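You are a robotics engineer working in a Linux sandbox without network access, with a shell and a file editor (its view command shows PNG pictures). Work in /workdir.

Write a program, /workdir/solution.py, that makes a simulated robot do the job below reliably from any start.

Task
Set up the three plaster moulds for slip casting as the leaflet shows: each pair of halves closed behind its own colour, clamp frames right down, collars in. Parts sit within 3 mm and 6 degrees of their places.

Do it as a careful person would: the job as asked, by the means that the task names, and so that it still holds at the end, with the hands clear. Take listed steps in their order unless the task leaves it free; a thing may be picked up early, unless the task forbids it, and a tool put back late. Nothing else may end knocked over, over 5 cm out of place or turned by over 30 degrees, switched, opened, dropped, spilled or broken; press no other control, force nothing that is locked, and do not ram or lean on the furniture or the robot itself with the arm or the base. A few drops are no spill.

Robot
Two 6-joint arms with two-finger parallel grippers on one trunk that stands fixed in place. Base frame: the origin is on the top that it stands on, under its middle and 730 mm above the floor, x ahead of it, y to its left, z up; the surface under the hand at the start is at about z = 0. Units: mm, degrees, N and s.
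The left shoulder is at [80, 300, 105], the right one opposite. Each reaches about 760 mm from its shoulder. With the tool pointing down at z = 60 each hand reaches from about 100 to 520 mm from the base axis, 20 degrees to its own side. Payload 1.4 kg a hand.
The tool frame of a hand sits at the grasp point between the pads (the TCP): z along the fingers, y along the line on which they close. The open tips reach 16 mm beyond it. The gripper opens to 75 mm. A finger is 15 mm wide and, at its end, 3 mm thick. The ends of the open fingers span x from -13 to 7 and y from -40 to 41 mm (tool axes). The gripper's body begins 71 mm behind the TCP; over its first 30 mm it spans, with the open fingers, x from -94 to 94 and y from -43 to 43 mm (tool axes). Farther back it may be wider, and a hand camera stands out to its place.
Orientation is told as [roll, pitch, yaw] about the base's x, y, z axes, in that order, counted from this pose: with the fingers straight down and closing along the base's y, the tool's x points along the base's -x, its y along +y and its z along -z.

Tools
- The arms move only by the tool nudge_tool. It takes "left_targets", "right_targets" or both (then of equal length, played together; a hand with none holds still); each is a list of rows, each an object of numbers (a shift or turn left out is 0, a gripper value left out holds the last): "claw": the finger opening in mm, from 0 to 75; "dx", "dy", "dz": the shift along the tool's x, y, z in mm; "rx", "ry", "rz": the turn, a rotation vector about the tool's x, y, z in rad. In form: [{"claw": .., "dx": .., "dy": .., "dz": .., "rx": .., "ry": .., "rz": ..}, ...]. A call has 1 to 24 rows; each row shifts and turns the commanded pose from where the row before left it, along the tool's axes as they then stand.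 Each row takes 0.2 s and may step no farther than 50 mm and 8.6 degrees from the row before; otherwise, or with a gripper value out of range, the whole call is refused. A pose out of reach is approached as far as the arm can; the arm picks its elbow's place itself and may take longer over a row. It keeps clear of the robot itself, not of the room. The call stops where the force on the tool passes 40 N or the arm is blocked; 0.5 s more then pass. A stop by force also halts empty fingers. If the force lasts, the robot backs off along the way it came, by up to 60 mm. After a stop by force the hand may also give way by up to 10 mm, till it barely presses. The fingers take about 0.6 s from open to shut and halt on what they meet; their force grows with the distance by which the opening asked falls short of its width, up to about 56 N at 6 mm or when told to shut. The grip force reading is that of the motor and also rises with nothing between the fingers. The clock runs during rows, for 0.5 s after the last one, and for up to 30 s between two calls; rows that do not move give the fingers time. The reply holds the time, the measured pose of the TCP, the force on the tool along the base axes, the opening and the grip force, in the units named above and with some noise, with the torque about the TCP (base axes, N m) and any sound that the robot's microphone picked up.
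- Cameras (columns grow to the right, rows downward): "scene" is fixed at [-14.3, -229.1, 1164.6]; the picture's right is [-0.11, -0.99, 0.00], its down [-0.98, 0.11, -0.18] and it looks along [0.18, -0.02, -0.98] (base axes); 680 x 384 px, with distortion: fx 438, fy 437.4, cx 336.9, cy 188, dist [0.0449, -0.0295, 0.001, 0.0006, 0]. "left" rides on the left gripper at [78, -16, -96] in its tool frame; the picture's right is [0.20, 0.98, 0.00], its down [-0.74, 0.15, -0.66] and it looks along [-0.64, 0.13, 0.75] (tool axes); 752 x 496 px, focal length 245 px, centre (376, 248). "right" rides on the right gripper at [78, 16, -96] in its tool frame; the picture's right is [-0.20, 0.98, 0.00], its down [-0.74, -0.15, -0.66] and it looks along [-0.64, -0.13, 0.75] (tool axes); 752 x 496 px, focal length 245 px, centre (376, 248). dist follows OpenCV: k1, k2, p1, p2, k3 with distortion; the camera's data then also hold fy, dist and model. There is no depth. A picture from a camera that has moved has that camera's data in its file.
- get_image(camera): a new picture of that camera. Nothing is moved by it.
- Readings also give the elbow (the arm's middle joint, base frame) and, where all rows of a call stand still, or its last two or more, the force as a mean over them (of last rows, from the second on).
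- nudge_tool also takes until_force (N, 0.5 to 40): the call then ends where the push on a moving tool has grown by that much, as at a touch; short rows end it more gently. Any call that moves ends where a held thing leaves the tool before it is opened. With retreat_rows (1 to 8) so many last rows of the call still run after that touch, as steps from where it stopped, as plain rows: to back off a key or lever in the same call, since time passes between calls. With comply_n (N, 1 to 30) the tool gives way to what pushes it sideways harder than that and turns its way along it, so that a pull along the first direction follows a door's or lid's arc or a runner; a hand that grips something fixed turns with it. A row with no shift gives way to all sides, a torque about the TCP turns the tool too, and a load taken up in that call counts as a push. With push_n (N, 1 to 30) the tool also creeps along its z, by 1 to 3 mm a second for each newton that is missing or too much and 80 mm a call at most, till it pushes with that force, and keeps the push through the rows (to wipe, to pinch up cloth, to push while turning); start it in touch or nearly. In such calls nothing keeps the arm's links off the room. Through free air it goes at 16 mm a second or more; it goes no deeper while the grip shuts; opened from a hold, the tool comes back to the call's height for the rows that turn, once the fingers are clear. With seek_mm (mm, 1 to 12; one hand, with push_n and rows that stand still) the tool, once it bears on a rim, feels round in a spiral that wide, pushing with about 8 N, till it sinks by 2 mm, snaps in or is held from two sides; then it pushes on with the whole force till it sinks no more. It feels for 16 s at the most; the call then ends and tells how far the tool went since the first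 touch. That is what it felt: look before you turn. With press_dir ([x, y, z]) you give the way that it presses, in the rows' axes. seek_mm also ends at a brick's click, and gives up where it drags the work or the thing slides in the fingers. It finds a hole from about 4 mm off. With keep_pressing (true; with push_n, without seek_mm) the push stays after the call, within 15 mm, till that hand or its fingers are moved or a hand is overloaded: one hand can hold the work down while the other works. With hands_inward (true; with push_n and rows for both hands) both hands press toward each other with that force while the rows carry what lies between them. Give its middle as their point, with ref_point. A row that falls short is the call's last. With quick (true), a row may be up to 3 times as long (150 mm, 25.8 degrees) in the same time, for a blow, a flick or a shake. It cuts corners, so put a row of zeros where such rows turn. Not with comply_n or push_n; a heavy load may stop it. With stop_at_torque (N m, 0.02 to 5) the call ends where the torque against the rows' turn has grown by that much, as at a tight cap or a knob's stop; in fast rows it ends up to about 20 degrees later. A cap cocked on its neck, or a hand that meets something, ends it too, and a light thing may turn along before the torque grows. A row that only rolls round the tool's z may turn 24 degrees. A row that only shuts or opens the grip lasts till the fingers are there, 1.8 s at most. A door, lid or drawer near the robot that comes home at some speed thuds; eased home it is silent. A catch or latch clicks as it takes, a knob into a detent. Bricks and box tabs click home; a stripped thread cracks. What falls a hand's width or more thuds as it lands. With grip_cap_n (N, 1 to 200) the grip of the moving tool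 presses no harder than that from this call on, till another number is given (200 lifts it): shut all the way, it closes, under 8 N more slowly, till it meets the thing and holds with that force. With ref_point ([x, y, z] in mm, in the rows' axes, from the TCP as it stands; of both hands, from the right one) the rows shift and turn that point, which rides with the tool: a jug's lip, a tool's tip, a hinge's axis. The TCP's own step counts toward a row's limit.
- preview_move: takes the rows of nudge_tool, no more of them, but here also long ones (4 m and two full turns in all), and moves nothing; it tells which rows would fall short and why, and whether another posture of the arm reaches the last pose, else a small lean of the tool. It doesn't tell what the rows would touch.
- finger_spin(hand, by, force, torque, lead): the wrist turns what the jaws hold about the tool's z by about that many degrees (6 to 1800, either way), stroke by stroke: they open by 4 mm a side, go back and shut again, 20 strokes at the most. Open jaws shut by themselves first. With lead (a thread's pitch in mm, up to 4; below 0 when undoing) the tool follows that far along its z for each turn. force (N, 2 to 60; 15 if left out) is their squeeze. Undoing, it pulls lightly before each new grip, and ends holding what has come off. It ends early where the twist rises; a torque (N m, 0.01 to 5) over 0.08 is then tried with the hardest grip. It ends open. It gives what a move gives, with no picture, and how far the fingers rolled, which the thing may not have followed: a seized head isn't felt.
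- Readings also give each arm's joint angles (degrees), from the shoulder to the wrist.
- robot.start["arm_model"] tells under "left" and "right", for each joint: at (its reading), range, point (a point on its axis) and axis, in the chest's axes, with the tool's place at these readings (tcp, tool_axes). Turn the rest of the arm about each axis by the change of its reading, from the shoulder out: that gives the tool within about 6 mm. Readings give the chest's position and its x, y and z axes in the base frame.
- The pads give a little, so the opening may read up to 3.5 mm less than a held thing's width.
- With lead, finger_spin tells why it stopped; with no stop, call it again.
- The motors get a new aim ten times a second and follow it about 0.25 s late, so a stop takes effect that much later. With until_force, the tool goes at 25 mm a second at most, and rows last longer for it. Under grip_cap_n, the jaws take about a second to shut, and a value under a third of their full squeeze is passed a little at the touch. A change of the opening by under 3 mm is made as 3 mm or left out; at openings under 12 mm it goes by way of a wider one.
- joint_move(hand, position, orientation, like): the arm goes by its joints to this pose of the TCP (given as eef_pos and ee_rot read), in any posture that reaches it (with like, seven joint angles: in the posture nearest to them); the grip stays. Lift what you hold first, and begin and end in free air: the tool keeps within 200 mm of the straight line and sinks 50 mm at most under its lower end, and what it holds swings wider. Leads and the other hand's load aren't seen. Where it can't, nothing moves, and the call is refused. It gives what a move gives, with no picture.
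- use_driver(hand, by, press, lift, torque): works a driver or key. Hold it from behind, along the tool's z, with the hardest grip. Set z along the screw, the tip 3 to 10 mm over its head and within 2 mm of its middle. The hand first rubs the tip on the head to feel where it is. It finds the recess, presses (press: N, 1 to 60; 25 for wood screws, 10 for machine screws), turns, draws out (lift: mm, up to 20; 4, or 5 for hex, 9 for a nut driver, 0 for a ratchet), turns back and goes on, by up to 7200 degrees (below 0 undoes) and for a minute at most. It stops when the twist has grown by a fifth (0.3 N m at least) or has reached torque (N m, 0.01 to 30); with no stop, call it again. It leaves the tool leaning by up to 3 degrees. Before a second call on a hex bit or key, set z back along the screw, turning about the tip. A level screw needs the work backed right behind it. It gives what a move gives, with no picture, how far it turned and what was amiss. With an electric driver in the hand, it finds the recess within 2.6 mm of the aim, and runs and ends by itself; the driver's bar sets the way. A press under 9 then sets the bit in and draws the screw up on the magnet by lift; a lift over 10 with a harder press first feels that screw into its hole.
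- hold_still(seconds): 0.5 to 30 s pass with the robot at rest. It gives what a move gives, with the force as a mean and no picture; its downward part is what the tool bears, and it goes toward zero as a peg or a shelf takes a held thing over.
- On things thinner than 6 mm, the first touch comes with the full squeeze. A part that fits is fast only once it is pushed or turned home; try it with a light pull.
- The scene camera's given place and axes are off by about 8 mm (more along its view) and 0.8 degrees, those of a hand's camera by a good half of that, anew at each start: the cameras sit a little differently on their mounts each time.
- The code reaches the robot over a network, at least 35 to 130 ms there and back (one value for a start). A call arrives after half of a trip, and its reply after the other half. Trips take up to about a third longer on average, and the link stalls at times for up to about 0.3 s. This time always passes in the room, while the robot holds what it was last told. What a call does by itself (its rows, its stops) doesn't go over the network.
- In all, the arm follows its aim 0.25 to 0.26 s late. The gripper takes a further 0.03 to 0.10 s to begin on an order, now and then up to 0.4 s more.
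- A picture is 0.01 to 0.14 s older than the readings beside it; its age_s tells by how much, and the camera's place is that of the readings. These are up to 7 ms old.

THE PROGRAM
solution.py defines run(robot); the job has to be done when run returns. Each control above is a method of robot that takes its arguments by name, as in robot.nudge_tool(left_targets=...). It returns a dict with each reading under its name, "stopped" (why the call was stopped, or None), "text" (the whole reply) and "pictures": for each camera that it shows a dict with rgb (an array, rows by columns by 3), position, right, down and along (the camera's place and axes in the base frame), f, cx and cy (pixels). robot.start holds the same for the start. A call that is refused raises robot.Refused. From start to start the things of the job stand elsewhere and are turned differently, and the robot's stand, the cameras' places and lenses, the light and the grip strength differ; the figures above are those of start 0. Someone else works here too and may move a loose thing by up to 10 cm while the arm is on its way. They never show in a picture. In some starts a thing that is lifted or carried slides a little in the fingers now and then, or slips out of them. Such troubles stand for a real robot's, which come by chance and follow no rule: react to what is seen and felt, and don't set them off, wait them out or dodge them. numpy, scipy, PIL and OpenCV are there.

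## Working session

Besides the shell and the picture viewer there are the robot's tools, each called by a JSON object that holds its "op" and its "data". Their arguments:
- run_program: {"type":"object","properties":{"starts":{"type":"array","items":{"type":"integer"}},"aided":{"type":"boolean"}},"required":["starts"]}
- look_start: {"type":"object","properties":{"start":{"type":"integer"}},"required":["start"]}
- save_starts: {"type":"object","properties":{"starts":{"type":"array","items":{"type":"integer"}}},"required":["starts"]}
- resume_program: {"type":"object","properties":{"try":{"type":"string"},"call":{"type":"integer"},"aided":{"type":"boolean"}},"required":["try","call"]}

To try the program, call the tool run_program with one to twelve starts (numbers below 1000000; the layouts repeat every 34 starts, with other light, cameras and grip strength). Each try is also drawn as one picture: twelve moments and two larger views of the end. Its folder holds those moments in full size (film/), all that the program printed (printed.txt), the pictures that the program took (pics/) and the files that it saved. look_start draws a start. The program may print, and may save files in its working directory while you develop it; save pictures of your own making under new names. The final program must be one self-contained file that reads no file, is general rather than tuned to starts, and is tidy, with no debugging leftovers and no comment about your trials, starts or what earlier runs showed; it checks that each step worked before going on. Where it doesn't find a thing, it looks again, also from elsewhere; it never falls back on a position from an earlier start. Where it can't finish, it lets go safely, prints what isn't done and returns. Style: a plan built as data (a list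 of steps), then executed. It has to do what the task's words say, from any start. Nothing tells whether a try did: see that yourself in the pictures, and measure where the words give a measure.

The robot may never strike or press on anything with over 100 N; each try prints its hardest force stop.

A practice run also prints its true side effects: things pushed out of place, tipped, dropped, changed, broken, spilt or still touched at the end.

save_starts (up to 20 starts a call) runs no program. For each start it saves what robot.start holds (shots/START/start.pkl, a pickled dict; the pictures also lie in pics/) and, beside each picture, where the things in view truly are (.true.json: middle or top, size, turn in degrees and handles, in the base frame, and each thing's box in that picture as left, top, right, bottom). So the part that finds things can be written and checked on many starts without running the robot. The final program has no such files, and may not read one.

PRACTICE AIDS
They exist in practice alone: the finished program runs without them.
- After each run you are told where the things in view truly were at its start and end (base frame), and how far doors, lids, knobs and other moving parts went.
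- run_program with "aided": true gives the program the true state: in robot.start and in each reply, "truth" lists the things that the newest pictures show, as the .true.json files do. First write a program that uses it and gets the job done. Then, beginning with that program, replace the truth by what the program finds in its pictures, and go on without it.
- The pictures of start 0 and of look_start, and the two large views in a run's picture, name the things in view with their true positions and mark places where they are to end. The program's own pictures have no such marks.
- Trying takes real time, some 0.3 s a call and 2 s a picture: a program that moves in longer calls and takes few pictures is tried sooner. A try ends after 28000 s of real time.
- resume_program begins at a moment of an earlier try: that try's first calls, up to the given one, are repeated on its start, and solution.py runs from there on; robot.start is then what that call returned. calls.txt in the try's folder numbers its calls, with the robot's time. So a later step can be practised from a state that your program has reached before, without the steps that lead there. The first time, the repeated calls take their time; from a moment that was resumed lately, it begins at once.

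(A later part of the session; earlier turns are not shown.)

View /workdir/v/a.png

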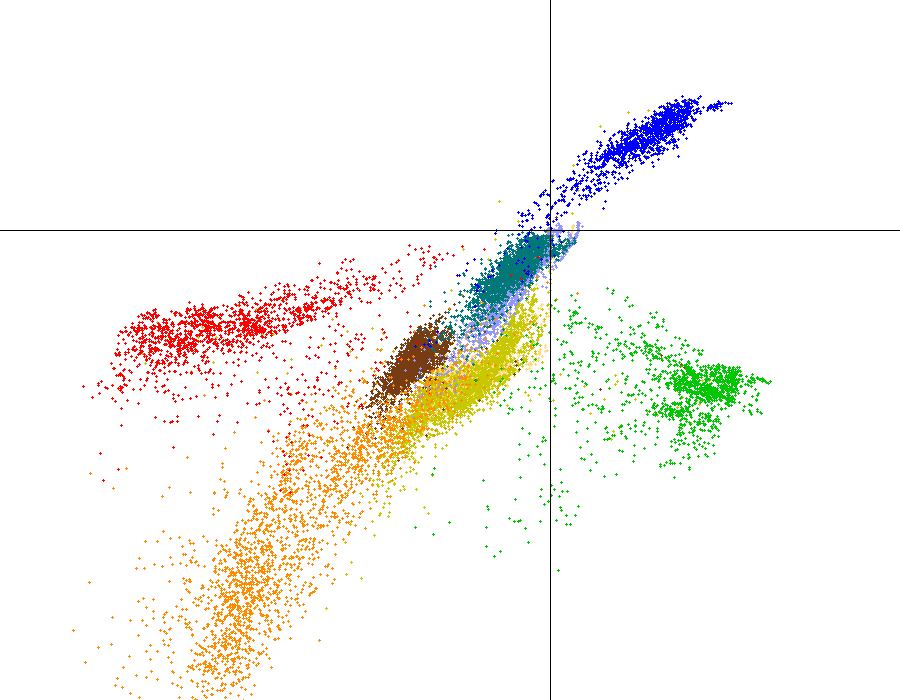

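```bash
cd /workdir && wc -l src/*.py *.py && cat build.py
```

```text
    93 src/a_math.py
   205 src/b_shapes.py
   211 src/c_fit.py
   173 src/d_arm.py
   118 src/e_world.py
     6 build.py
    15 common.py
    31 dev.py
    33 head0.py
    33 kin0.py
    26 mont.py
    11 reach.py
    13 sheet.py
   667 solution.py
    15 t0.py
    36 t_col.py
    11 t_ctl.py
     4 t_ctl2.py
     6 t_ctl3.py
    61 t_finger.py
    58 t_finger2.py
    28 t_fitall.py
    11 t_fric.py
    34 t_kin.py
    34 t_kin2.py
    24 t_kin3.py
    13 t_lk.py
     5 t_model.py
    32 t_params.py
    24 t_shape.py
    23 t_world.py
    16 tab.py
    33 x_ctl.py
    35 x_survey.py
  2138 total
import sys,glob
# build.py [upto-letter] [extra files...] -> solution.py
up=sys.argv[1] if len(sys.argv)>1 else 'z'
s=''.join(open(f).read() for f in sorted(glob.glob('/workdir/src/*.py')) if f.split('/')[-1][0]<=up)
for f in sys.argv[2:]: s+='\n\n'+open(f).read()
open('/workdir/solution.py','w').write(s)
```

```bash
cd /workdir && cat src/a_math.py src/b_shapes.py
```

```text
"""Sets up three plaster moulds on the casting bed, in the leaflet's order.

The hand cameras find every part by fitting its known shape to the edges in their
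pictures. The same fits tell where the hands truly are, so each grasp and each
placement is steered by sight and checked by sight afterwards.
Units are mm and radians; a pose is a 4 x 4 matrix.
"""
import itertools
import math
from dataclasses import dataclass, field

import cv2
import numpy as np
from scipy.spatial import ConvexHull
from scipy.spatial.transform import Rotation

DEG = math.pi / 180
X, Y, Z = np.eye(3)
TOOL_DOWN = np.diag([-1.0, 1.0, -1.0])
HANDS = ("left", "right")


# ---------------------------------------------------------------- poses

def norm(v):
    return float(np.linalg.norm(v))


def unit(v):
    v = np.asarray(v, float)
    return v / np.maximum(np.linalg.norm(v, axis=-1, keepdims=True), 1e-12)


def skew(v):
    return np.array([[0, -v[2], v[1]], [v[2], 0, -v[0]], [-v[1], v[0], 0.0]])


def rot(vector):
    return cv2.Rodrigues(np.asarray(vector, float))[0]


def rotvec(matrix):
    v = np.array([matrix[2, 1] - matrix[1, 2], matrix[0, 2] - matrix[2, 0], matrix[1, 0] - matrix[0, 1]]) / 2
    sine, cosine = math.sqrt(v @ v), (matrix[0, 0] + matrix[1, 1] + matrix[2, 2] - 1) / 2
    if cosine < -0.99:
        return Rotation.from_matrix(matrix[:3, :3]).as_rotvec()
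    return v * (math.atan2(sine, cosine) / sine) if sine > 1e-12 else v


def pose(place=(0, 0, 0), turn=None):
    matrix = np.eye(4)
    matrix[:3, 3] = place
    if turn is not None:
        matrix[:3, :3] = turn
    return matrix


def inv(matrix):
    return pose(-matrix[:3, :3].T @ matrix[:3, 3], matrix[:3, :3].T)


def apply(matrix, points):
    return np.asarray(points, float) @ matrix[:3, :3].T + matrix[:3, 3]


def shifted(matrix, by):
    return pose(matrix[:3, 3] + by, matrix[:3, :3])


def stepped(matrix, step):
    """The pose shifted by step[:3] and turned about its own origin by step[3:], in the outer axes."""
    return pose(matrix[:3, 3] + step[:3], rot(step[3:]) @ matrix[:3, :3])


def offset(start, end):
    """The step that leads from one pose to another."""
    return np.r_[end[:3, 3] - start[:3, 3], rotvec(end[:3, :3] @ start[:3, :3].T)]


def lever(arm):
    """Maps a step about one point to the same step about the point that lies `arm` from it."""
    matrix = np.eye(6)
    matrix[:3, 3:] = -skew(arm)
    return matrix


def angle(a, b):
    return math.acos(max(-1.0, min(1.0, float(unit(a) @ unit(b)))))


def aligning(a, b):
    """The least turn that takes direction a to direction b."""
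    return rot(unit(np.cross(a, b)) * angle(a, b))


# ---------------------------------------------------------------- shapes

HEIGHTS = {"red": 46, "blue": 70, "green": 58}
PITCH = 105
POCKETS = {"red": -PITCH, "blue": 0, "green": PITCH}
BOARD, FLOOR, FOOT, SHOULDER, SPIGOT = 9, 12, 17.8, 22.6, 9.1


def box(x, y, z):
    return np.array(list(itertools.product(x, y, z)), float)


def drum(levels, sides=12):
    """Corners of a round body, given as (radius, height) pairs."""
    turns = np.arange(sides) * 2 * math.pi / sides
    return np.array([(r * math.cos(t), r * math.sin(t), z) for r, z in levels for t in turns])


def hull(corners):
    """The planes (outward normal, offset) of a convex body."""
    return np.unique(np.round(ConvexHull(corners).equations, 4) + 0.0, axis=0)


class Shape:
    """A rigid thing: convex solids that hide and collide, and points along the edges that show."""

    def __init__(self, name, colour=None, sides=1, spacing=2.5):
        self.name, self.colour, self.spacing, self.ups = name, colour, spacing, [Z]
        self.twins = np.array([pose(turn=rot(Z * 2 * math.pi * i / sides)) for i in range(sides)])
        self.corners, self.planes, self.rows, self.patches, self.barrels = [], [], [], [], []

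    def solid(self, corners):
        self.corners.append(np.asarray(corners, float))
        self.planes.append(hull(corners))

    def line(self, a, b, face, other, weight=1.0):
        """An edge between two faces with the given outward normals."""
        a, b = np.asarray(a, float), np.asarray(b, float)
        count = max(2, round(norm(b - a) / self.spacing))
        for t in (np.arange(count) + 0.8) / (count + 0.6):
            self.rows.append(np.r_[a + t * (b - a), unit(b - a), unit(face), unit(other), weight])

    def loop(self, corners, face, others=None, weight=1.0):
        for i, a in enumerate(corners):
            self.line(a, corners[(i + 1) % len(corners)], face, face if others is None else others[i], weight)

    def square(self, x, y, z, face, outward=1, weight=1.0):
        """A level rectangle whose edges lead on to upright faces."""
        corners = [(x[0], y[0], z), (x[1], y[0], z), (x[1], y[1], z), (x[0], y[1], z)]
        self.loop(corners, face, [outward * n for n in (-Y, X, Y, -X)], weight)

    def arc(self, radius, z, face, wall, span=(0, 2 * math.pi), weight=1.0):
        """A level arc; its wall's normal is given as (outward, upward)."""
        count = max(4, round(radius * (span[1] - span[0]) / self.spacing))
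        for t in span[0] + (np.arange(count) + 0.5) / count * (span[1] - span[0]):
            out = np.array([math.cos(t), math.sin(t), 0])
            self.rows.append(np.r_[radius * out + z * Z, np.cross(Z, out), face,
                                   unit(wall[0] * out + wall[1] * Z), weight])

    def patch(self, colour, centre, u, v):
        """A rectangle of one colour that faces along u x v."""
        centre, u, v = (np.asarray(a, float) for a in (centre, u, v))
        face = unit(np.cross(u, v))
        self.patches.append((colour, centre + np.linspace(-0.8, 0.8, 7)[:, None] * max(u, v, key=norm), face))
        self.loop([centre - u - v, centre + u - v, centre + u + v, centre - u + v], face, weight=1.5)

    def finish(self):
        rows = np.array(self.rows).reshape(-1, 13)
        self.points, self.tangents, self.faces, self.others = (rows[:, i:i + 3] for i in (0, 3, 6, 9))
        self.weights = rows[:, 12]
        self.outline = np.vstack(self.corners)
        self.centre = (self.outline.min(0) + self.outline.max(0)) / 2
        self.radius = float(np.linalg.norm(self.outline - self.centre, axis=1).max())
        return self


def half_shape(colour):
    """Origin under the middle of the parting face; x points out of that face."""
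    s = Shape(f"{colour} half", "white", 1)
    height = HEIGHTS[colour]
    step, bevel, top, neck = height - SHOULDER, height - 3.4, 23.25, 10.5
    s.solid(box((-28, 0), (-28, 28), (0, step)))
    s.solid(np.vstack([box((-25, 0), (-25, 25), (step, bevel)), box((-top, 0), (-top, top), (height,))]))
    for half, z, face, hollow in ((28, 0, -Z, 15), (28, step, Z, None), (top, height, Z, neck)):
        s.line((-half, -half, z), (-half, half, z), face, -X)
        for side in (-1, 1):
            s.line((-half, side * half, z), (0, side * half, z), face, side * Y)
            if hollow:
                s.line((0, side * hollow, z), (0, side * half, z), face, X)
    s.line((-25, -25, bevel), (-25, 25, bevel), Z, -X, weight=-1)
    for side in (-1, 1):
        s.line((-25, side * 25, bevel), (0, side * 25, bevel), Z, side * Y, weight=-1)
        for half, z in ((28, (0, step)), (25, (step, bevel))):
            s.line((-half, side * half, z[0]), (-half, side * half, z[1]), -X, side * Y)
            s.line((0, side * half, z[0]), (0, side * half, z[1]), X, side * Y)
        s.line((0, side * neck, height - 16), (0, side * neck, height), X, -side * Y)
    s.arc(neck, height, Z, (-1, 0), (math.pi / 2, 3 * math.pi / 2))
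    s.patch(colour, (-18.2, 0, height), 3.1 * X, 17.9 * Y)
    s.patch(colour, (-28, 0, step - 5.3), 3.2 * Z, 22 * Y)
    s.ups += [X, -X]
    return s.finish()


def foot_shape():
    s = Shape("foot", "white", 4)
    s.solid(box((-28, 28), (-28, 28), (0, FOOT)))
    s.solid(drum([(15, FOOT), (13, 23)]))
    s.square((-28, 28), (-28, 28), FOOT, Z)
    s.square((-28, 28), (-28, 28), 0, -Z)
    for x, y in itertools.product((-1, 1), (-1, 1)):
        s.line((28 * x, 28 * y, 0), (28 * x, 28 * y, FOOT), x * X, y * Y)
    s.arc(13, 23, Z, (5, 2))
    s.arc(15, FOOT, Z, (5, 2))
    return s.finish()


def frame_shape():
    s = Shape("frame", "orange", 4)
    inner = 25.75
    for side in (-1, 1):
        s.solid(box((side * inner, side * 29), (-29, 29), (0, 16)))
        s.solid(box((-29, 29), (side * inner, side * 29), (0, 16)))
    for z, face in ((0, -Z), (16, Z)):
        s.square((-29, 29), (-29, 29), z, face)
        s.square((-inner, inner), (-inner, inner), z, face, -1)
    for x, y in itertools.product((-1, 1), (-1, 1)):
        s.line((29 * x, 29 * y, 0), (29 * x, 29 * y, 16), x * X, y * Y)
    return s.finish()


def collar_shape():
    s = Shape("collar", "dark", 24)
    s.solid(drum([(21, SPIGOT), (21, 26)], 20))
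    s.solid(drum([(9.5, 0), (9.5, SPIGOT)]))
    s.arc(21, 26, Z, (1, 0))
    s.arc(16.8, 26, Z, (-1, 0.6))
    s.arc(21, SPIGOT, -Z, (1, 0))
    s.barrels.append((21, SPIGOT, 26))
    return s.finish()


def bed_shape():
    """Origin under the middle; x runs from the red pocket to the green one, the marks lie toward -y."""
    s = Shape("bed", "wood", 1, 4.0)
    s.solid(box((-160, 160), (-45, 45), (0, FLOOR)))
    for side in (-1, 1):
        s.solid(box((-160, 160), (side * 29, side * 45), (FLOOR, 18)))
        s.solid(box((side * 29, side * (PITCH - 29)), (-29, 29), (FLOOR, 18)))
        s.solid(box((side * (PITCH + 29), side * 160), (-29, 29), (FLOOR, 18)))
    s.square((-160, 160), (-45, 45), 18, Z)
    s.square((-160, 160), (-45, 45), 0, -Z)
    for colour, x in POCKETS.items():
        s.square((x - 29, x + 29), (-29, 29), 18, Z, -1)
        s.square((x - 29, x + 29), (-29, 29), FLOOR, Z, -1, weight=0.3)
        s.patch(colour, (x, -35.6, 18), 22 * X, 5.5 * Y)
    return s.finish()


def board_shape():
    s = Shape("board", "brown", 2, 10.0)
    s.solid(box((-165, 165), (-400, 400), (0, BOARD)))
    s.square((-165, 165), (-400, 400), BOARD, Z)
    s.square((-165, 165), (-400, 400), 0, -Z)
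    return s.finish()


def leaflet_shape():
    """Origin under the middle of its lower edge; it leans back along x."""
    s = Shape("leaflet", "white", 1, 10.0)
    corners = np.array([(0, -210, 0), (0, 210, 0), (138, 210, 255), (138, -210, 255)], float)
    s.solid(np.vstack([corners, corners[2:] * (1, 1, 0)]))
    s.loop(corners, unit((-255, 0, 138)))
    return s.finish()


def finger_shape(hand, opening):
    """The fingers' edges that stand out against the scene in the hand's own camera (tool axes)."""
    s = Shape("fingers", spacing=2.0)
    s.corners.append(box((0,), (0,), (0,)))
    lines = [((7.2, 25.2, -54.5), (7.3, 7.55, -12.7)), ((7.3, 7.55, -12.7), (7.3, 2.7, 14.2)),
             ((4, 0.2, 14.8), (-5, -0.4, 14.0)), ((-5, -0.4, 14.0), (-45, 2.0, -30.7))]
    heel = [((-30, 24.9, -62.7), (7.3, 25.1, -62.6)), ((7.3, 25.1, -62.6), (7.2, 25.2, -54.8))]
    for side in (-1, 1):
        for ends in lines + (heel if (side > 0) == (hand == "right") else []):
            s.line(*((x, side * (y + opening / 2), z) for x, y, z in ends), X - Z, X - Z)
    return s.finish()


def gripper_solids(opening):
    """Convex pieces of the fingers and of the gripper's body (tool axes)."""
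    sections = [(16, -6, 2.6), (-12.7, -30, 7.6), (-36, -50, 17.5), (-55, -75, 25.3), (-64, -92, 25.3),
                (-80, -92, 25.3)]
    solids = []
    for side in (-1, 1):
        for pair in zip(sections, sections[1:]):
            solids.append(np.vstack([box((back, 7.4), (side * opening / 2, side * (opening / 2 + thick)), (z,))
                                     for z, back, thick in pair]))
    return solids + [box((-85, 8), (-46, 46), (-106, -70))]


FOOT_SHAPE, FRAME_SHAPE, COLLAR_SHAPE, BED_SHAPE = foot_shape(), frame_shape(), collar_shape(), bed_shape()
HALF_SHAPES = {colour: half_shape(colour) for colour in POCKETS}
BOARD_SHAPE, LEAFLET_SHAPE = board_shape(), leaflet_shape()
```

```bash
cd /workdir && cat src/c_fit.py
```

```text
# ---------------------------------------------------------------- fitting shapes to pictures

def blocked(planes, eye, points, margin=0.3):
    """Which of the points a convex body hides from the eye."""
    at_eye = planes[:, :3] @ eye + planes[:, 3] + margin
    at_point = points @ planes[:, :3].T + planes[:, 3] + margin
    with np.errstate(divide="ignore", invalid="ignore"):
        crossing = at_eye / (at_eye - at_point)
    enters = np.where(at_eye > 0, np.where(at_point > 0, 2.0, crossing), 0).max(1)
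    leaves = np.where((at_eye <= 0) & (at_point > 0), crossing, 1).min(1)
    return enters < leaves


def visible_edges(shape, eye):
    """Points, tangents and weights of the edges that show from an eye given in the shape's axes."""
    view = unit(eye - shape.points)
    a, b = (view * shape.faces).sum(1), (view * shape.others).sum(1)
    front, back = np.maximum(a, b), np.minimum(a, b)
    rim = back < 0.0
    keep = (front > 0.12) & (rim | ((back > 0.15) & (shape.weights > 0)))
    points, tangents, weights = shape.points[keep], shape.tangents[keep], np.abs(shape.weights[keep])
    for radius, low, high in shape.barrels:
        reach = math.hypot(eye[0], eye[1])
        if reach > radius + 1:
            heights = np.linspace(low + 2, high - 2, 5)
            for turn in math.atan2(eye[1], eye[0]) + np.array([-1, 1]) * math.acos(radius / reach):
                points = np.vstack([points, [(radius * math.cos(turn), radius * math.sin(turn), z) for z in heights]])
                tangents, weights = np.vstack([tangents, np.tile(Z, (5, 1))]), np.r_[weights, np.ones(5)]
    hidden = np.zeros(len(points), bool)
    for planes in shape.planes:
        hidden |= blocked(planes, eye, points)
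    return points[~hidden], tangents[~hidden], weights[~hidden]


PAD = 48


class Picture:
    def __init__(self, data):
        self.rgb = np.asarray(data["rgb"])
        self.smooth = cv2.GaussianBlur(self.rgb.astype(np.float32), (0, 0), 0.7)
        self.f, self.middle = data["f"], np.array([data["cx"], data["cy"]]) - 0.5
        self.size = np.array(self.rgb.shape[1::-1])
        u, _, vt = np.linalg.svd(np.column_stack([data["right"], data["down"], data["along"]]))
        self.camera = pose(data["position"], u @ vt)
        self.free = np.ones(self.rgb.shape[:2], bool)
        self.responses = None

    def painted(self, solids, seen, grow=0):
        """A mask of where convex solids show."""
        mask = np.zeros(self.rgb.shape[:2], np.uint8)
        for corners in solids:
            there = apply(seen, corners)
            if there[:, 2].min() > 5:
                outline = cv2.convexHull(self.pixels(there).clip(-9000, 9000).astype(np.float32))
                cv2.fillConvexPoly(mask, (outline * 8).round().astype(np.int32), 1, shift=3)
        if grow:
            mask = cv2.dilate(mask, cv2.getStructuringElement(cv2.MORPH_ELLIPSE, (2 * grow + 1, 2 * grow + 1)))
        return mask > 0

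    def edge_maps(self):
        """For eight directions, how clearly an edge with that normal passes near each pixel."""
        if self.responses is None:
            image = cv2.GaussianBlur(self.smooth, (0, 0), 0.7)
            gx, gy = (cv2.Sobel(image, -1, *order, scale=1 / 8) for order in ((1, 0), (0, 1)))
            add = np.ones((1, 3), np.float32)
            xx, xy, yy = (cv2.transform(a, add) for a in (gx * gx, gx * gy, gy * gy))
            least = 1.2 + 0.003 * cv2.transform(image, add)
            strength = np.clip((np.sqrt(xx + yy) / least - 1) / 2.5, 0, 1) * self.free
            maps = []
            for turn in np.arange(8) * math.pi / 8:
                c, s = math.cos(turn), math.sin(turn)
                share = (c * c * xx + 2 * c * s * xy + s * s * yy) / (xx + yy + 1e-6)
                share *= share
                maps.append(cv2.GaussianBlur(strength * share * share, (0, 0), 1.0))
            maps = np.array(maps)
            self.responses = np.pad(maps - 0.6 * maps.mean(0), ((0, 0), (PAD, PAD), (PAD, PAD)))
        return self.responses

    def slide(self, shape, seen, reach, hiders=(), most=140):
        """Slides the shape's outline over the picture; gives the best score and the pose that goes with it."""
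        _, pixels, normals, weights = self.edges(shape, seen, hiders)
        if len(pixels) < 12:
            return 0.0, seen
        every = 1 + len(pixels) // most
        pixels, normals, weights = pixels[::every], normals[::every], weights[::every].astype(np.float32)
        reach = int(min(reach, PAD))
        kinds = np.round(np.arctan2(normals[:, 1], normals[:, 0]) / (math.pi / 8)).astype(int) % 8
        cells = pixels.round().astype(int) + PAD - reach
        windows = np.lib.stride_tricks.sliding_window_view(self.edge_maps(), (2 * reach + 1,) * 2, (1, 2))
        scores = np.tensordot(weights / weights.sum(), windows[kinds, cells[:, 1], cells[:, 0]], 1)
        row, column = np.unravel_index(scores.argmax(), scores.shape)
        middle = pixels.mean(0)
        before, after = self.rays(np.array([middle, middle + (column - reach, row - reach)]))
        depth = apply(seen, shape.centre)[2]
        return float(scores[row, column]), shifted(seen, (after - before) * depth)

    def rays(self, pixels):
        return np.column_stack([(pixels - self.middle) / self.f, np.ones(len(pixels))])

    def pixels(self, points):
        """Where points, given in the camera's axes, show."""
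        return self.f * points[:, :2] / np.maximum(points[:, 2:], 1.0) + self.middle

    def shows(self, pixels):
        inside = ((pixels > 3) & (pixels < self.size - 4)).all(1)
        cells = np.where(inside[:, None], pixels, 0).round().astype(int)
        return inside & self.free[cells[:, 1], cells[:, 0]]

    def edges(self, shape, seen, hiders=()):
        """The model's edge points (own axes) with their pixels, image normals and weights."""
        points, tangents, weights = visible_edges(shape, inv(seen)[:3, 3])
        there = apply(seen, points)
        pixels = self.pixels(there)
        keep = self.shows(pixels) & (there[:, 2] > 20)
        for other, place in hiders:
            back = inv(place)
            for planes in other.planes:
                keep &= ~blocked(planes, back[:3, 3], apply(back, there), 0.5)
        along = self.pixels(apply(seen, points + tangents)) - pixels
        weights = weights * np.minimum(1, np.linalg.norm(along, axis=1) * shape.spacing / 3)
        normals = unit(along[:, ::-1] * (1, -1))
        return points[keep], pixels[keep], normals[keep], weights[keep]

    def search(self, pixels, normals, reach, count=3):
        """The strongest steps in colour across each edge point: offsets in pixels and strengths from 0 to 1."""
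        steps = np.arange(-reach - 2, reach + 3)
        profile = 0
        for side in (-1.3, 0, 1.3):
            at = (pixels + side * normals[:, ::-1] * (1, -1))[:, None] + steps[:, None] * normals[:, None]
            profile = profile + cv2.remap(self.smooth, at.astype(np.float32), None, cv2.INTER_CUBIC,
                                          borderMode=cv2.BORDER_REPLICATE) / 3
        slope = np.linalg.norm(profile[:, 2:] - profile[:, :-2], axis=2) / 2
        before, here, after = slope[:, :-2], slope[:, 1:-1], slope[:, 2:]
        least = 1.5 + 0.012 * profile[:, 2:-2].mean(2)
        peaks = np.where((here > before) & (here >= after) & (here > least), here, 0)
        where = steps[2:-2] + (before - after) / np.minimum(2 * (before - 2 * here + after), -1e-6)
        best = np.argsort(-peaks, axis=1)[:, :count]
        peaks, least, where = (np.take_along_axis(a, best, 1) for a in (peaks, least, where))
        strength = np.clip((peaks - least) / (3 * least), 0, 1) * np.sqrt(peaks / np.maximum(peaks[:, :1], 1e-6))
        return np.where(peaks > 0, where, 0), strength

    def slopes(self, points, seen, normals):
        """How far each point moves along its image normal for a step of the pose in the camera's axes."""
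        there = apply(seen, points)
        scale = self.f / there[:, 2:]
        pull = np.column_stack([normals, -(normals * there[:, :2]).sum(1) / there[:, 2]]) * scale
        return np.hstack([pull, np.cross(there - seen[:3, 3], pull)])


@dataclass
class Fit:
    seen: np.ndarray          # the thing's pose in the camera's axes
    info: np.ndarray          # how sharply the picture alone fixes that pose
    pull: np.ndarray          # the picture's pull away from it, where a prior held it back
    support: float            # the share of its visible edges that were found
    length: float             # the weight of its visible edges


def fit_shape(picture, shape, seen, prior=None, hiders=(), reaches=(6, 4, 2, 2)):
    """Moves a pose until the shape's edges lie on the picture's. The prior is (pose, information)."""
    anchor, stiffness = prior or (seen, np.diag([1 / 30 ** 2] * 3 + [1 / (20 * DEG) ** 2] * 3))
    for reach in reaches:
        points, pixels, normals, weights = picture.edges(shape, seen, hiders)
        if len(points) < 8:
            return Fit(seen, np.zeros((6, 6)), np.zeros(6), 0.0, 0.0)
        where, strength = picture.search(pixels, normals, reach)
        for width in (0.6 * reach, 0.4 * reach, 0.3 * reach):
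            moved = ((picture.pixels(apply(seen, points)) - pixels) * normals).sum(1)
            gaps = where - moved[:, None]
            belief = strength * np.exp(-0.5 * (gaps / width) ** 2)
            choice = belief.argmax(1)[:, None]
            gaps, belief = np.take_along_axis(gaps, choice, 1)[:, 0], np.take_along_axis(belief, choice, 1)[:, 0]
            slopes = picture.slopes(points, seen, normals)
            weighted = slopes.T * (belief * weights / max(1.0, 0.3 * reach) ** 2)
            info, pull = weighted @ slopes, weighted @ gaps
            step = np.linalg.solve(info + stiffness, pull + stiffness @ offset(seen, anchor))
            seen = stepped(seen, step)
    found = np.sqrt(strength) * np.exp(-0.5 * ((where - moved[:, None]) / 0.9) ** 2)
    return Fit(seen, info, pull - info @ step, float(found.max(1) @ weights / weights.sum()), float(weights.sum()))


def track(picture, shape, seen, doubt, hiders=()):
    """Fits a shape near where it is expected; doubt is the covariance of that pose."""
    points, pixels, normals, _ = picture.edges(shape, seen, hiders)
    if len(points) < 8:
        return fit_shape(picture, shape, seen, hiders=hiders, reaches=(2,))
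    slopes = picture.slopes(points, seen, normals)
    bends = slopes - normals @ np.linalg.lstsq(normals, slopes, rcond=0.05)[0]
    sway, bend = (math.sqrt(((s @ doubt) * s).sum(1).mean()) for s in (slopes, bends))
    prior, start = (seen, np.linalg.inv(2 * doubt)), seen
    if sway > 1.2:
        count = int(min(bend ** 2 * 1.5, 60))
        steps = np.random.default_rng(0).multivariate_normal(np.zeros(6), doubt, count)
        across = np.diag([1.0, 1.0, 0, 0, 0, 0]) * (shape.radius < 100)
        tries = [picture.slide(shape, stepped(seen, step - across @ step), 3 + 4 * sway, hiders)
                 for step in [np.zeros(6), *steps]]
        start = max(tries, key=lambda t: t[0])[1]
    reaches = (3, 2, 2) if bend < 0.8 else (5, 3, 2, 2) if bend < 2 else (8, 6, 4, 3, 2, 2)
    return fit_shape(picture, shape, start, prior, hiders, reaches)


def find_mount(picture, hand, opening, given):
    """The camera's true pose on its hand, from where the fingers show; given is its nominal pose."""
    shape, seen = finger_shape(hand, opening), inv(given)
    prior = seen, np.diag([1 / 5.0 ** 2] * 3 + [1 / (0.3 * DEG) ** 2] * 3)
    tries = [picture.slide(shape, shifted(seen, depth * Z), 26) for depth in range(-15, 16, 3)]
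    fit = fit_shape(picture, shape, max(tries, key=lambda t: t[0])[1], prior, reaches=(5, 3, 2, 2))
    return inv(fit.seen)
```

```bash
cd /workdir && cat src/d_arm.py src/e_world.py
```

```text
# ---------------------------------------------------------------- the arms

JOINTS = [0, 1, 3, 4, 5, 6]
ZERO = np.array([0, 0, 0, 0, 90, 0]) * DEG


def turns(axis, angles):
    """Rotation matrices about one of the base axes, for an array of angles."""
    c, s = np.cos(angles), np.sin(angles)
    i, j = (axis + 1) % 3, (axis + 2) % 3
    matrices = np.zeros(np.shape(angles) + (3, 3))
    matrices[..., axis, axis] = 1
    matrices[..., i, i], matrices[..., j, j], matrices[..., j, i], matrices[..., i, j] = c, c, s, -s
    return matrices


class Linkage:
    """An arm's geometry. Its joints: swing, shoulder, elbow, wrist pitch, wrist tilt and roll."""

    def __init__(self, model, chest):
        points, axes = np.array(model["point"])[JOINTS] + chest, np.array(model["axis"])[JOINTS]
        tool = np.array(model["tool_axes"]).T
        mirror = np.sign(axes[0, 2])
        self.signs = np.array([mirror, 1, 1, 1, mirror, mirror])
        q = self.joints(model["at"])
        self.limits = np.sort((np.array(model["range"])[JOINTS].T * DEG - ZERO) * self.signs, axis=0)
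        self.base = points[0] * (1, 1, 0)
        flat = (points - self.base) @ turns(2, q[0])
        self.shoulder = flat[1] * (1, 0, 1)
        pitches = turns(1, np.cumsum(q[1:4]))
        self.links = [(flat[i + 2] - flat[i + 1]) @ pitches[i] * keep
                      for i, keep in enumerate([(0, 0, 1), (1, 0, 1), (0, 0, 1)])]
        wrist = self.base + turns(2, q[0]) @ (self.shoulder + sum(p @ link for p, link in zip(pitches, self.links)))
        self.tip = (np.array(model["tcp"]) + chest - wrist) @ tool * (1, 0, 1)

    def joints(self, reading):
        return (np.array(reading)[JOINTS] * DEG - ZERO) * self.signs

    def chain(self, q):
        """The shoulder, elbow and two wrist points, and the tool's pose; q may hold many postures."""
        swing = turns(2, q[..., 0])
        points = [self.base + swing @ self.shoulder]
        for i, link in enumerate(self.links):
            frame = swing @ turns(1, q[..., 1:i + 2].sum(-1))
            points.append(points[-1] + frame @ link)
        tool = np.zeros(q.shape[:-1] + (4, 4))
        tool[..., :3, :3] = frame @ turns(0, q[..., 4]) @ turns(2, q[..., 5])
        tool[..., :3, 3], tool[..., 3, 3] = points[-1] + tool[..., :3, :3] @ self.tip, 1
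        return np.stack(points, -2), tool

    def tool(self, q):
        return self.chain(q)[1]

    def jacobian(self, q):
        """The tool's step for a turn of each joint."""
        points, tool = self.chain(q)
        swing = turns(2, q[0])
        axes = np.array([Z, swing[:, 1], swing[:, 1], swing[:, 1], swing @ turns(1, q[1:4].sum())[:, 0], tool[:3, 2]])
        return np.vstack([np.cross(axes, tool[:3, 3] - np.vstack([self.base, points, points[-1]])).T, axes.T])

    def solve(self, tool):
        """The posture for a pose of the tool (or many); not a number where it is too far."""
        turn = tool[..., :3, :3]
        wrist = tool[..., :3, 3] - turn @ self.tip - self.base
        swing = np.arctan2(wrist[..., 1], wrist[..., 0])
        rest = turns(2, -swing) @ turn
        pitch = np.arctan2(rest[..., 0, 2], rest[..., 2, 2]) % (2 * math.pi)
        upper, fore, last = (norm(link) for link in self.links)
        out = np.hypot(wrist[..., 0], wrist[..., 1]) - last * np.sin(pitch) - self.shoulder[0]
        up = wrist[..., 2] - last * np.cos(pitch) - self.shoulder[2]
        with np.errstate(invalid="ignore"):
            bend = np.arccos((out ** 2 + up ** 2 - upper ** 2 - fore ** 2) / (2 * upper * fore))
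        shoulder = np.arctan2(out, up) - np.arctan2(fore * np.sin(bend), upper + fore * np.cos(bend))
        elbow = bend - math.atan2(self.links[1][0], self.links[1][2])
        return np.stack([swing, shoulder, elbow, pitch - shoulder - elbow, np.arcsin(-rest[..., 1, 2].clip(-1, 1)),
                         np.arctan2(rest[..., 1, 0], rest[..., 1, 1])], -1)

    def room(self, q):
        """How far a posture stays from the ends of the joints; below zero where it can't be taken."""
        return np.nan_to_num(np.minimum(q - self.limits[0], self.limits[1] - q).min(-1), nan=-1.0)


class Arm:
    """Drives one arm by postures, and makes up for the friction that leaves each joint short of its aim."""

    def __init__(self, robot, hand):
        self.robot, self.hand = robot, hand
        self.linkage = Linkage(robot.start["arm_model"][hand], np.array(robot.start["chest position"]))
        self.q = self.linkage.joints(robot.start[f"{hand}_joint angles"])
        self.lash, self.heading, self.play = np.zeros(6), np.zeros(6), np.full(6, 0.3 * DEG)
        self.read(robot.start)
        self.aim = self.q.copy()
        self.drag = np.array([[0, 0.33], [-0.1, 1.05], [0, 0.85], [0, 0.58], [0, 0.63], [0, 0.58]]) * DEG
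        self.doubt = np.array([np.diag([0.3, 0.12]) ** 2] * 6) * DEG ** 2
        picture = Picture(robot.start["pictures"][hand])
        self.mount = find_mount(picture, hand, self.opening, inv(self.linkage.tool(self.q)) @ picture.camera)

    def read(self, reply):
        self.opening, self.force, place, rpy, angles = (reply[f"{self.hand}_{name}"] for name in (
            "grip_width", "contact_force", "eef_pos", "ee_rot", "joint angles"))
        tool = pose(place, Rotation.from_euler("xyz", rpy, degrees=True).as_matrix() @ TOOL_DOWN)
        q = self.linkage.joints(angles)
        weights = np.array([1, 1, 1, 1 / DEG, 1 / DEG, 1 / DEG]) ** 2
        slopes = self.linkage.jacobian(q)
        q += np.linalg.solve(slopes.T * weights @ slopes + np.eye(6) / DEG ** 2,
                             slopes.T * weights @ offset(self.linkage.tool(q), tool))
        self.reach(q)

    def reach(self, q):
        """Notes a new posture, and on which side of its play it leaves each joint."""
        self.lash, self.q = np.clip(self.lash + (q - self.q) / self.play, -1, 1), q

    def rows(self, path, stride):
        """The rows that lead through the postures; the slack is taken up before each leg."""
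        aims, q = [self.aim], self.q
        for goal in path:
            moves = np.abs(goal - q) > 0.04 * DEG
            self.heading = np.where(moves, np.sign(goal - q), self.heading)
            lead = np.where(moves, self.drag[:, 0] + self.drag[:, 1] * self.heading, aims[-1] - q)
            if len(aims) == 1 and np.abs(q + lead - aims[-1]).max() > 0.4 * DEG:
                aims.append(q + 0.15 * (aims[-1] - q) + 0.85 * lead)
            start, end = aims[-1], np.clip(goal + lead, *(self.linkage.limits + [[0.2 * DEG], [-0.2 * DEG]]))
            count = 1
            while True:
                leg = np.linspace(start, end, count + 1)
                tools = self.linkage.tool(leg)
                steps = np.array([offset(a, b) for a, b in zip(tools, tools[1:])])
                excess = max(np.linalg.norm(steps[:, :3], axis=1).max() / stride,
                             np.linalg.norm(steps[:, 3:], axis=1).max() / (8.3 * DEG))
                if excess <= 1:
                    break
                count = max(count + 1, math.ceil(count * excess))
            aims.extend(leg[1:])
            q = goal
        self.aim = aims[-1]
        tools = self.linkage.tool(np.array(aims))
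        return [dict(zip(("dx", "dy", "dz", "rx", "ry", "rz"), map(float, offset(np.eye(4), inv(a) @ b))))
                for a, b in zip(tools, tools[1:])]

    def learn(self, before):
        """After a move in free air: updates each joint's bias and friction from how far it stayed behind."""
        travel = np.abs(self.q - before)
        for joint in range(6):
            self.doubt[joint] += np.diag([1, 0.2]) * DEG ** 2 * (0.001 + 0.05 * travel[1:4].sum())
            if travel[joint] > 0.25 * DEG and self.lash[joint] * self.heading[joint] > 0:
                slope = np.array([1, self.heading[joint]])
                gain = self.doubt[joint] @ slope / (slope @ self.doubt[joint] @ slope + (0.1 * DEG) ** 2)
                self.drag[joint] += gain * (self.aim[joint] - self.q[joint] - slope @ self.drag[joint])
                self.doubt[joint] -= np.outer(gain, slope @ self.doubt[joint])


def drive(paths, stride=45, claw=None, rest=0, free=True, **options):
    """Plays paths of postures, one for each arm given, at once; tells why the move was stopped, if it was."""
    before = {arm: arm.q for arm in paths}
    rows = {arm: arm.rows(path, stride) for arm, path in paths.items()}
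    count = max(1, max(map(len, rows.values())) + rest)
    for own in rows.values():
        own.extend({} for _ in range(count - len(own)))
        if claw is not None:
            own[0]["claw"] = float(claw)
    robot = next(iter(paths)).robot
    for first in range(0, count, 24):
        reply = robot.nudge_tool(**{f"{arm.hand}_targets": own[first:first + 24] for arm, own in rows.items()},
                                 **options)
        if reply["stopped"]:
            break
    for arm in paths:
        arm.read(reply)
        if free and not reply["stopped"]:
            arm.learn(before[arm])
    return reply["stopped"]


# ---------------------------------------------------------------- where the hands and the things truly are

def spread(place, turn):
    """A pose's covariance from its standard deviations in mm and in degrees."""
    return np.diag(np.r_[np.broadcast_to(place, 3), np.broadcast_to(turn, 3) * DEG] ** 2)


def in_axes(frame):
    """Maps a step in the outer axes to the same step in the frame's axes."""
    return np.kron(np.eye(2), frame[:3, :3].T)


# An arm's errors: joint offsets, joint play, its stand, its hand, and a rest that changes with the posture.
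ERROR_MEANS = np.array([np.zeros(6), np.array([0.1, 0.05, 0, 0.3, 0.2, 0.4]) * DEG, *np.zeros((3, 6))])
ERROR_SIGMAS = np.array([np.array([0.8, 0.8, 2.2, 3, 1.5, 1.5]) * DEG, np.array([5, 5, 3, 15, 10, 25]) * DEG / 100,
                         [10, 3, 6, 0.4 * DEG, 0.9 * DEG, 0.3 * DEG], [1.5, 1.5, 3, *[0.3 * DEG] * 3],
                         [1.2, 1.2, 1.2, *[0.4 * DEG] * 3]])


@dataclass(eq=False)
class Thing:
    shape: Shape
    pose: np.ndarray
    slot: np.ndarray          # its rows in the world's covariance
    lost: bool = False

    @property
    def centre(self):
        return apply(self.pose, self.shape.centre)


class World:
    """A Kalman filter over the errors of both arms and the poses of all things."""

    def __init__(self, arms):
        self.things = []
        self.errors = {arm: ERROR_MEANS.copy() for arm in arms}
        self.slots = {arm: i * 30 + np.arange(30) for i, arm in enumerate(arms)}
        self.last_postures = {arm: arm.q for arm in arms}
        self.covariance = np.diag(np.tile(ERROR_SIGMAS.ravel() ** 2, len(arms)))

    def add(self, shape, place, doubt):
        size = len(self.covariance)
        self.covariance = np.pad(self.covariance, (0, 6))
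        self.things.append(Thing(shape, place, size + np.arange(6)))
        self.put(self.things[-1], place, doubt)
        return self.things[-1]

    def put(self, thing, place, doubt):
        """Gives a thing a new pose that is independent of all else."""
        thing.pose, thing.lost = place, False
        self.covariance[thing.slot], self.covariance[:, thing.slot] = 0, 0
        self.covariance[np.ix_(thing.slot, thing.slot)] = doubt

    def loosen(self, things, doubt):
        """Allows that the things have been moved as one."""
        rows = np.concatenate([thing.slot for thing in things])
        spreading = np.vstack([lever(thing.pose[:3, 3] - things[0].pose[:3, 3]) for thing in things])
        self.covariance[np.ix_(rows, rows)] += spreading @ doubt @ spreading.T

    def tool(self, arm, q=None):
        """The tool's true pose now, or in another posture with the play in its middle."""
        offsets, play, stand, hand, rest = self.errors[arm]
        plain = arm.linkage.tool((arm.q - play * arm.lash if q is None else q) + offsets)
        return stepped(plain, lever(plain[:3, 3] - arm.linkage.base) @ stand + in_axes(plain).T @ hand + rest)

    def camera(self, arm):
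        return self.tool(arm) @ arm.mount

    def posture(self, arm, goal):
        """The posture, as the motors read it, that truly brings the tool to the goal."""
        q = arm.linkage.solve(goal) - self.errors[arm][0]
        q = q if np.isfinite(q).all() else arm.q
        for _ in range(4):
            step = np.linalg.solve(arm.linkage.jacobian(q + self.errors[arm][0]), offset(self.tool(arm, q), goal))
            q = q + step.clip(-0.4, 0.4)
        return q

    def advance(self, arm):
        """Lets the part of the arm's error that can't be foreseen fade as the arm moves."""
        travel = np.abs(arm.q - self.last_postures[arm])
        self.last_postures[arm] = arm.q
        kept, rows = math.exp(-travel.sum() / (40 * DEG) - 0.004), self.slots[arm][24:]
        self.errors[arm][4] *= kept
        self.covariance[rows] *= kept
        self.covariance[:, rows] *= kept
        loose = arm.linkage.jacobian(arm.q) * np.minimum(travel + 0.03 * DEG, 0.6 * ERROR_MEANS[1])
        self.covariance[np.ix_(rows, rows)] += (1 - kept ** 2) * np.diag(ERROR_SIGMAS[4] ** 2) + loose @ loose.T

    def sight(self, arm, thing):
        """The thing's expected pose in the camera, its slopes against the filter's state, and its covariance."""
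        tool, joints = self.tool(arm), arm.linkage.jacobian(arm.q)
        own = np.hstack([joints, -joints * arm.lash, lever(tool[:3, 3] - arm.linkage.base), in_axes(tool).T, np.eye(6)])
        camera = tool @ arm.mount
        slopes = np.zeros((6, len(self.covariance)))
        slopes[:, thing.slot] = in_axes(camera)
        slopes[:, self.slots[arm]] = -in_axes(camera) @ lever(thing.pose[:3, 3] - tool[:3, 3]) @ own
        seen = inv(camera) @ thing.pose
        blur = spread(0.1 + norm(seen[:3, 3]) ** 2 / 150000, 0.15 if thing.shape.radius > 100 else 0.5)
        return seen, slopes, slopes @ self.covariance @ slopes.T + blur

    def observe(self, arm, thing, fit):
        """Takes in a fit; one that the filter would not have believed counts less."""
        seen, slopes, doubt = self.sight(arm, thing)
        pull = fit.pull - fit.info @ offset(fit.seen, seen)
        force = np.linalg.solve(np.eye(6) + fit.info @ doubt, pull)
        doubt = doubt * max(1.0, force @ doubt @ force / 25)
        gain = self.covariance @ slopes.T @ np.linalg.inv(np.eye(6) + fit.info @ doubt)
        change = gain @ pull
        self.covariance -= gain @ fit.info @ slopes @ self.covariance
        self.covariance = (self.covariance + self.covariance.T) / 2
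        for other, rows in self.slots.items():
            self.errors[other] += change[rows].reshape(5, 6)
            other.play = self.errors[other][1].clip(0.03 * DEG, DEG)
        for other in self.things:
            other.pose = stepped(other.pose, change[other.slot])
```

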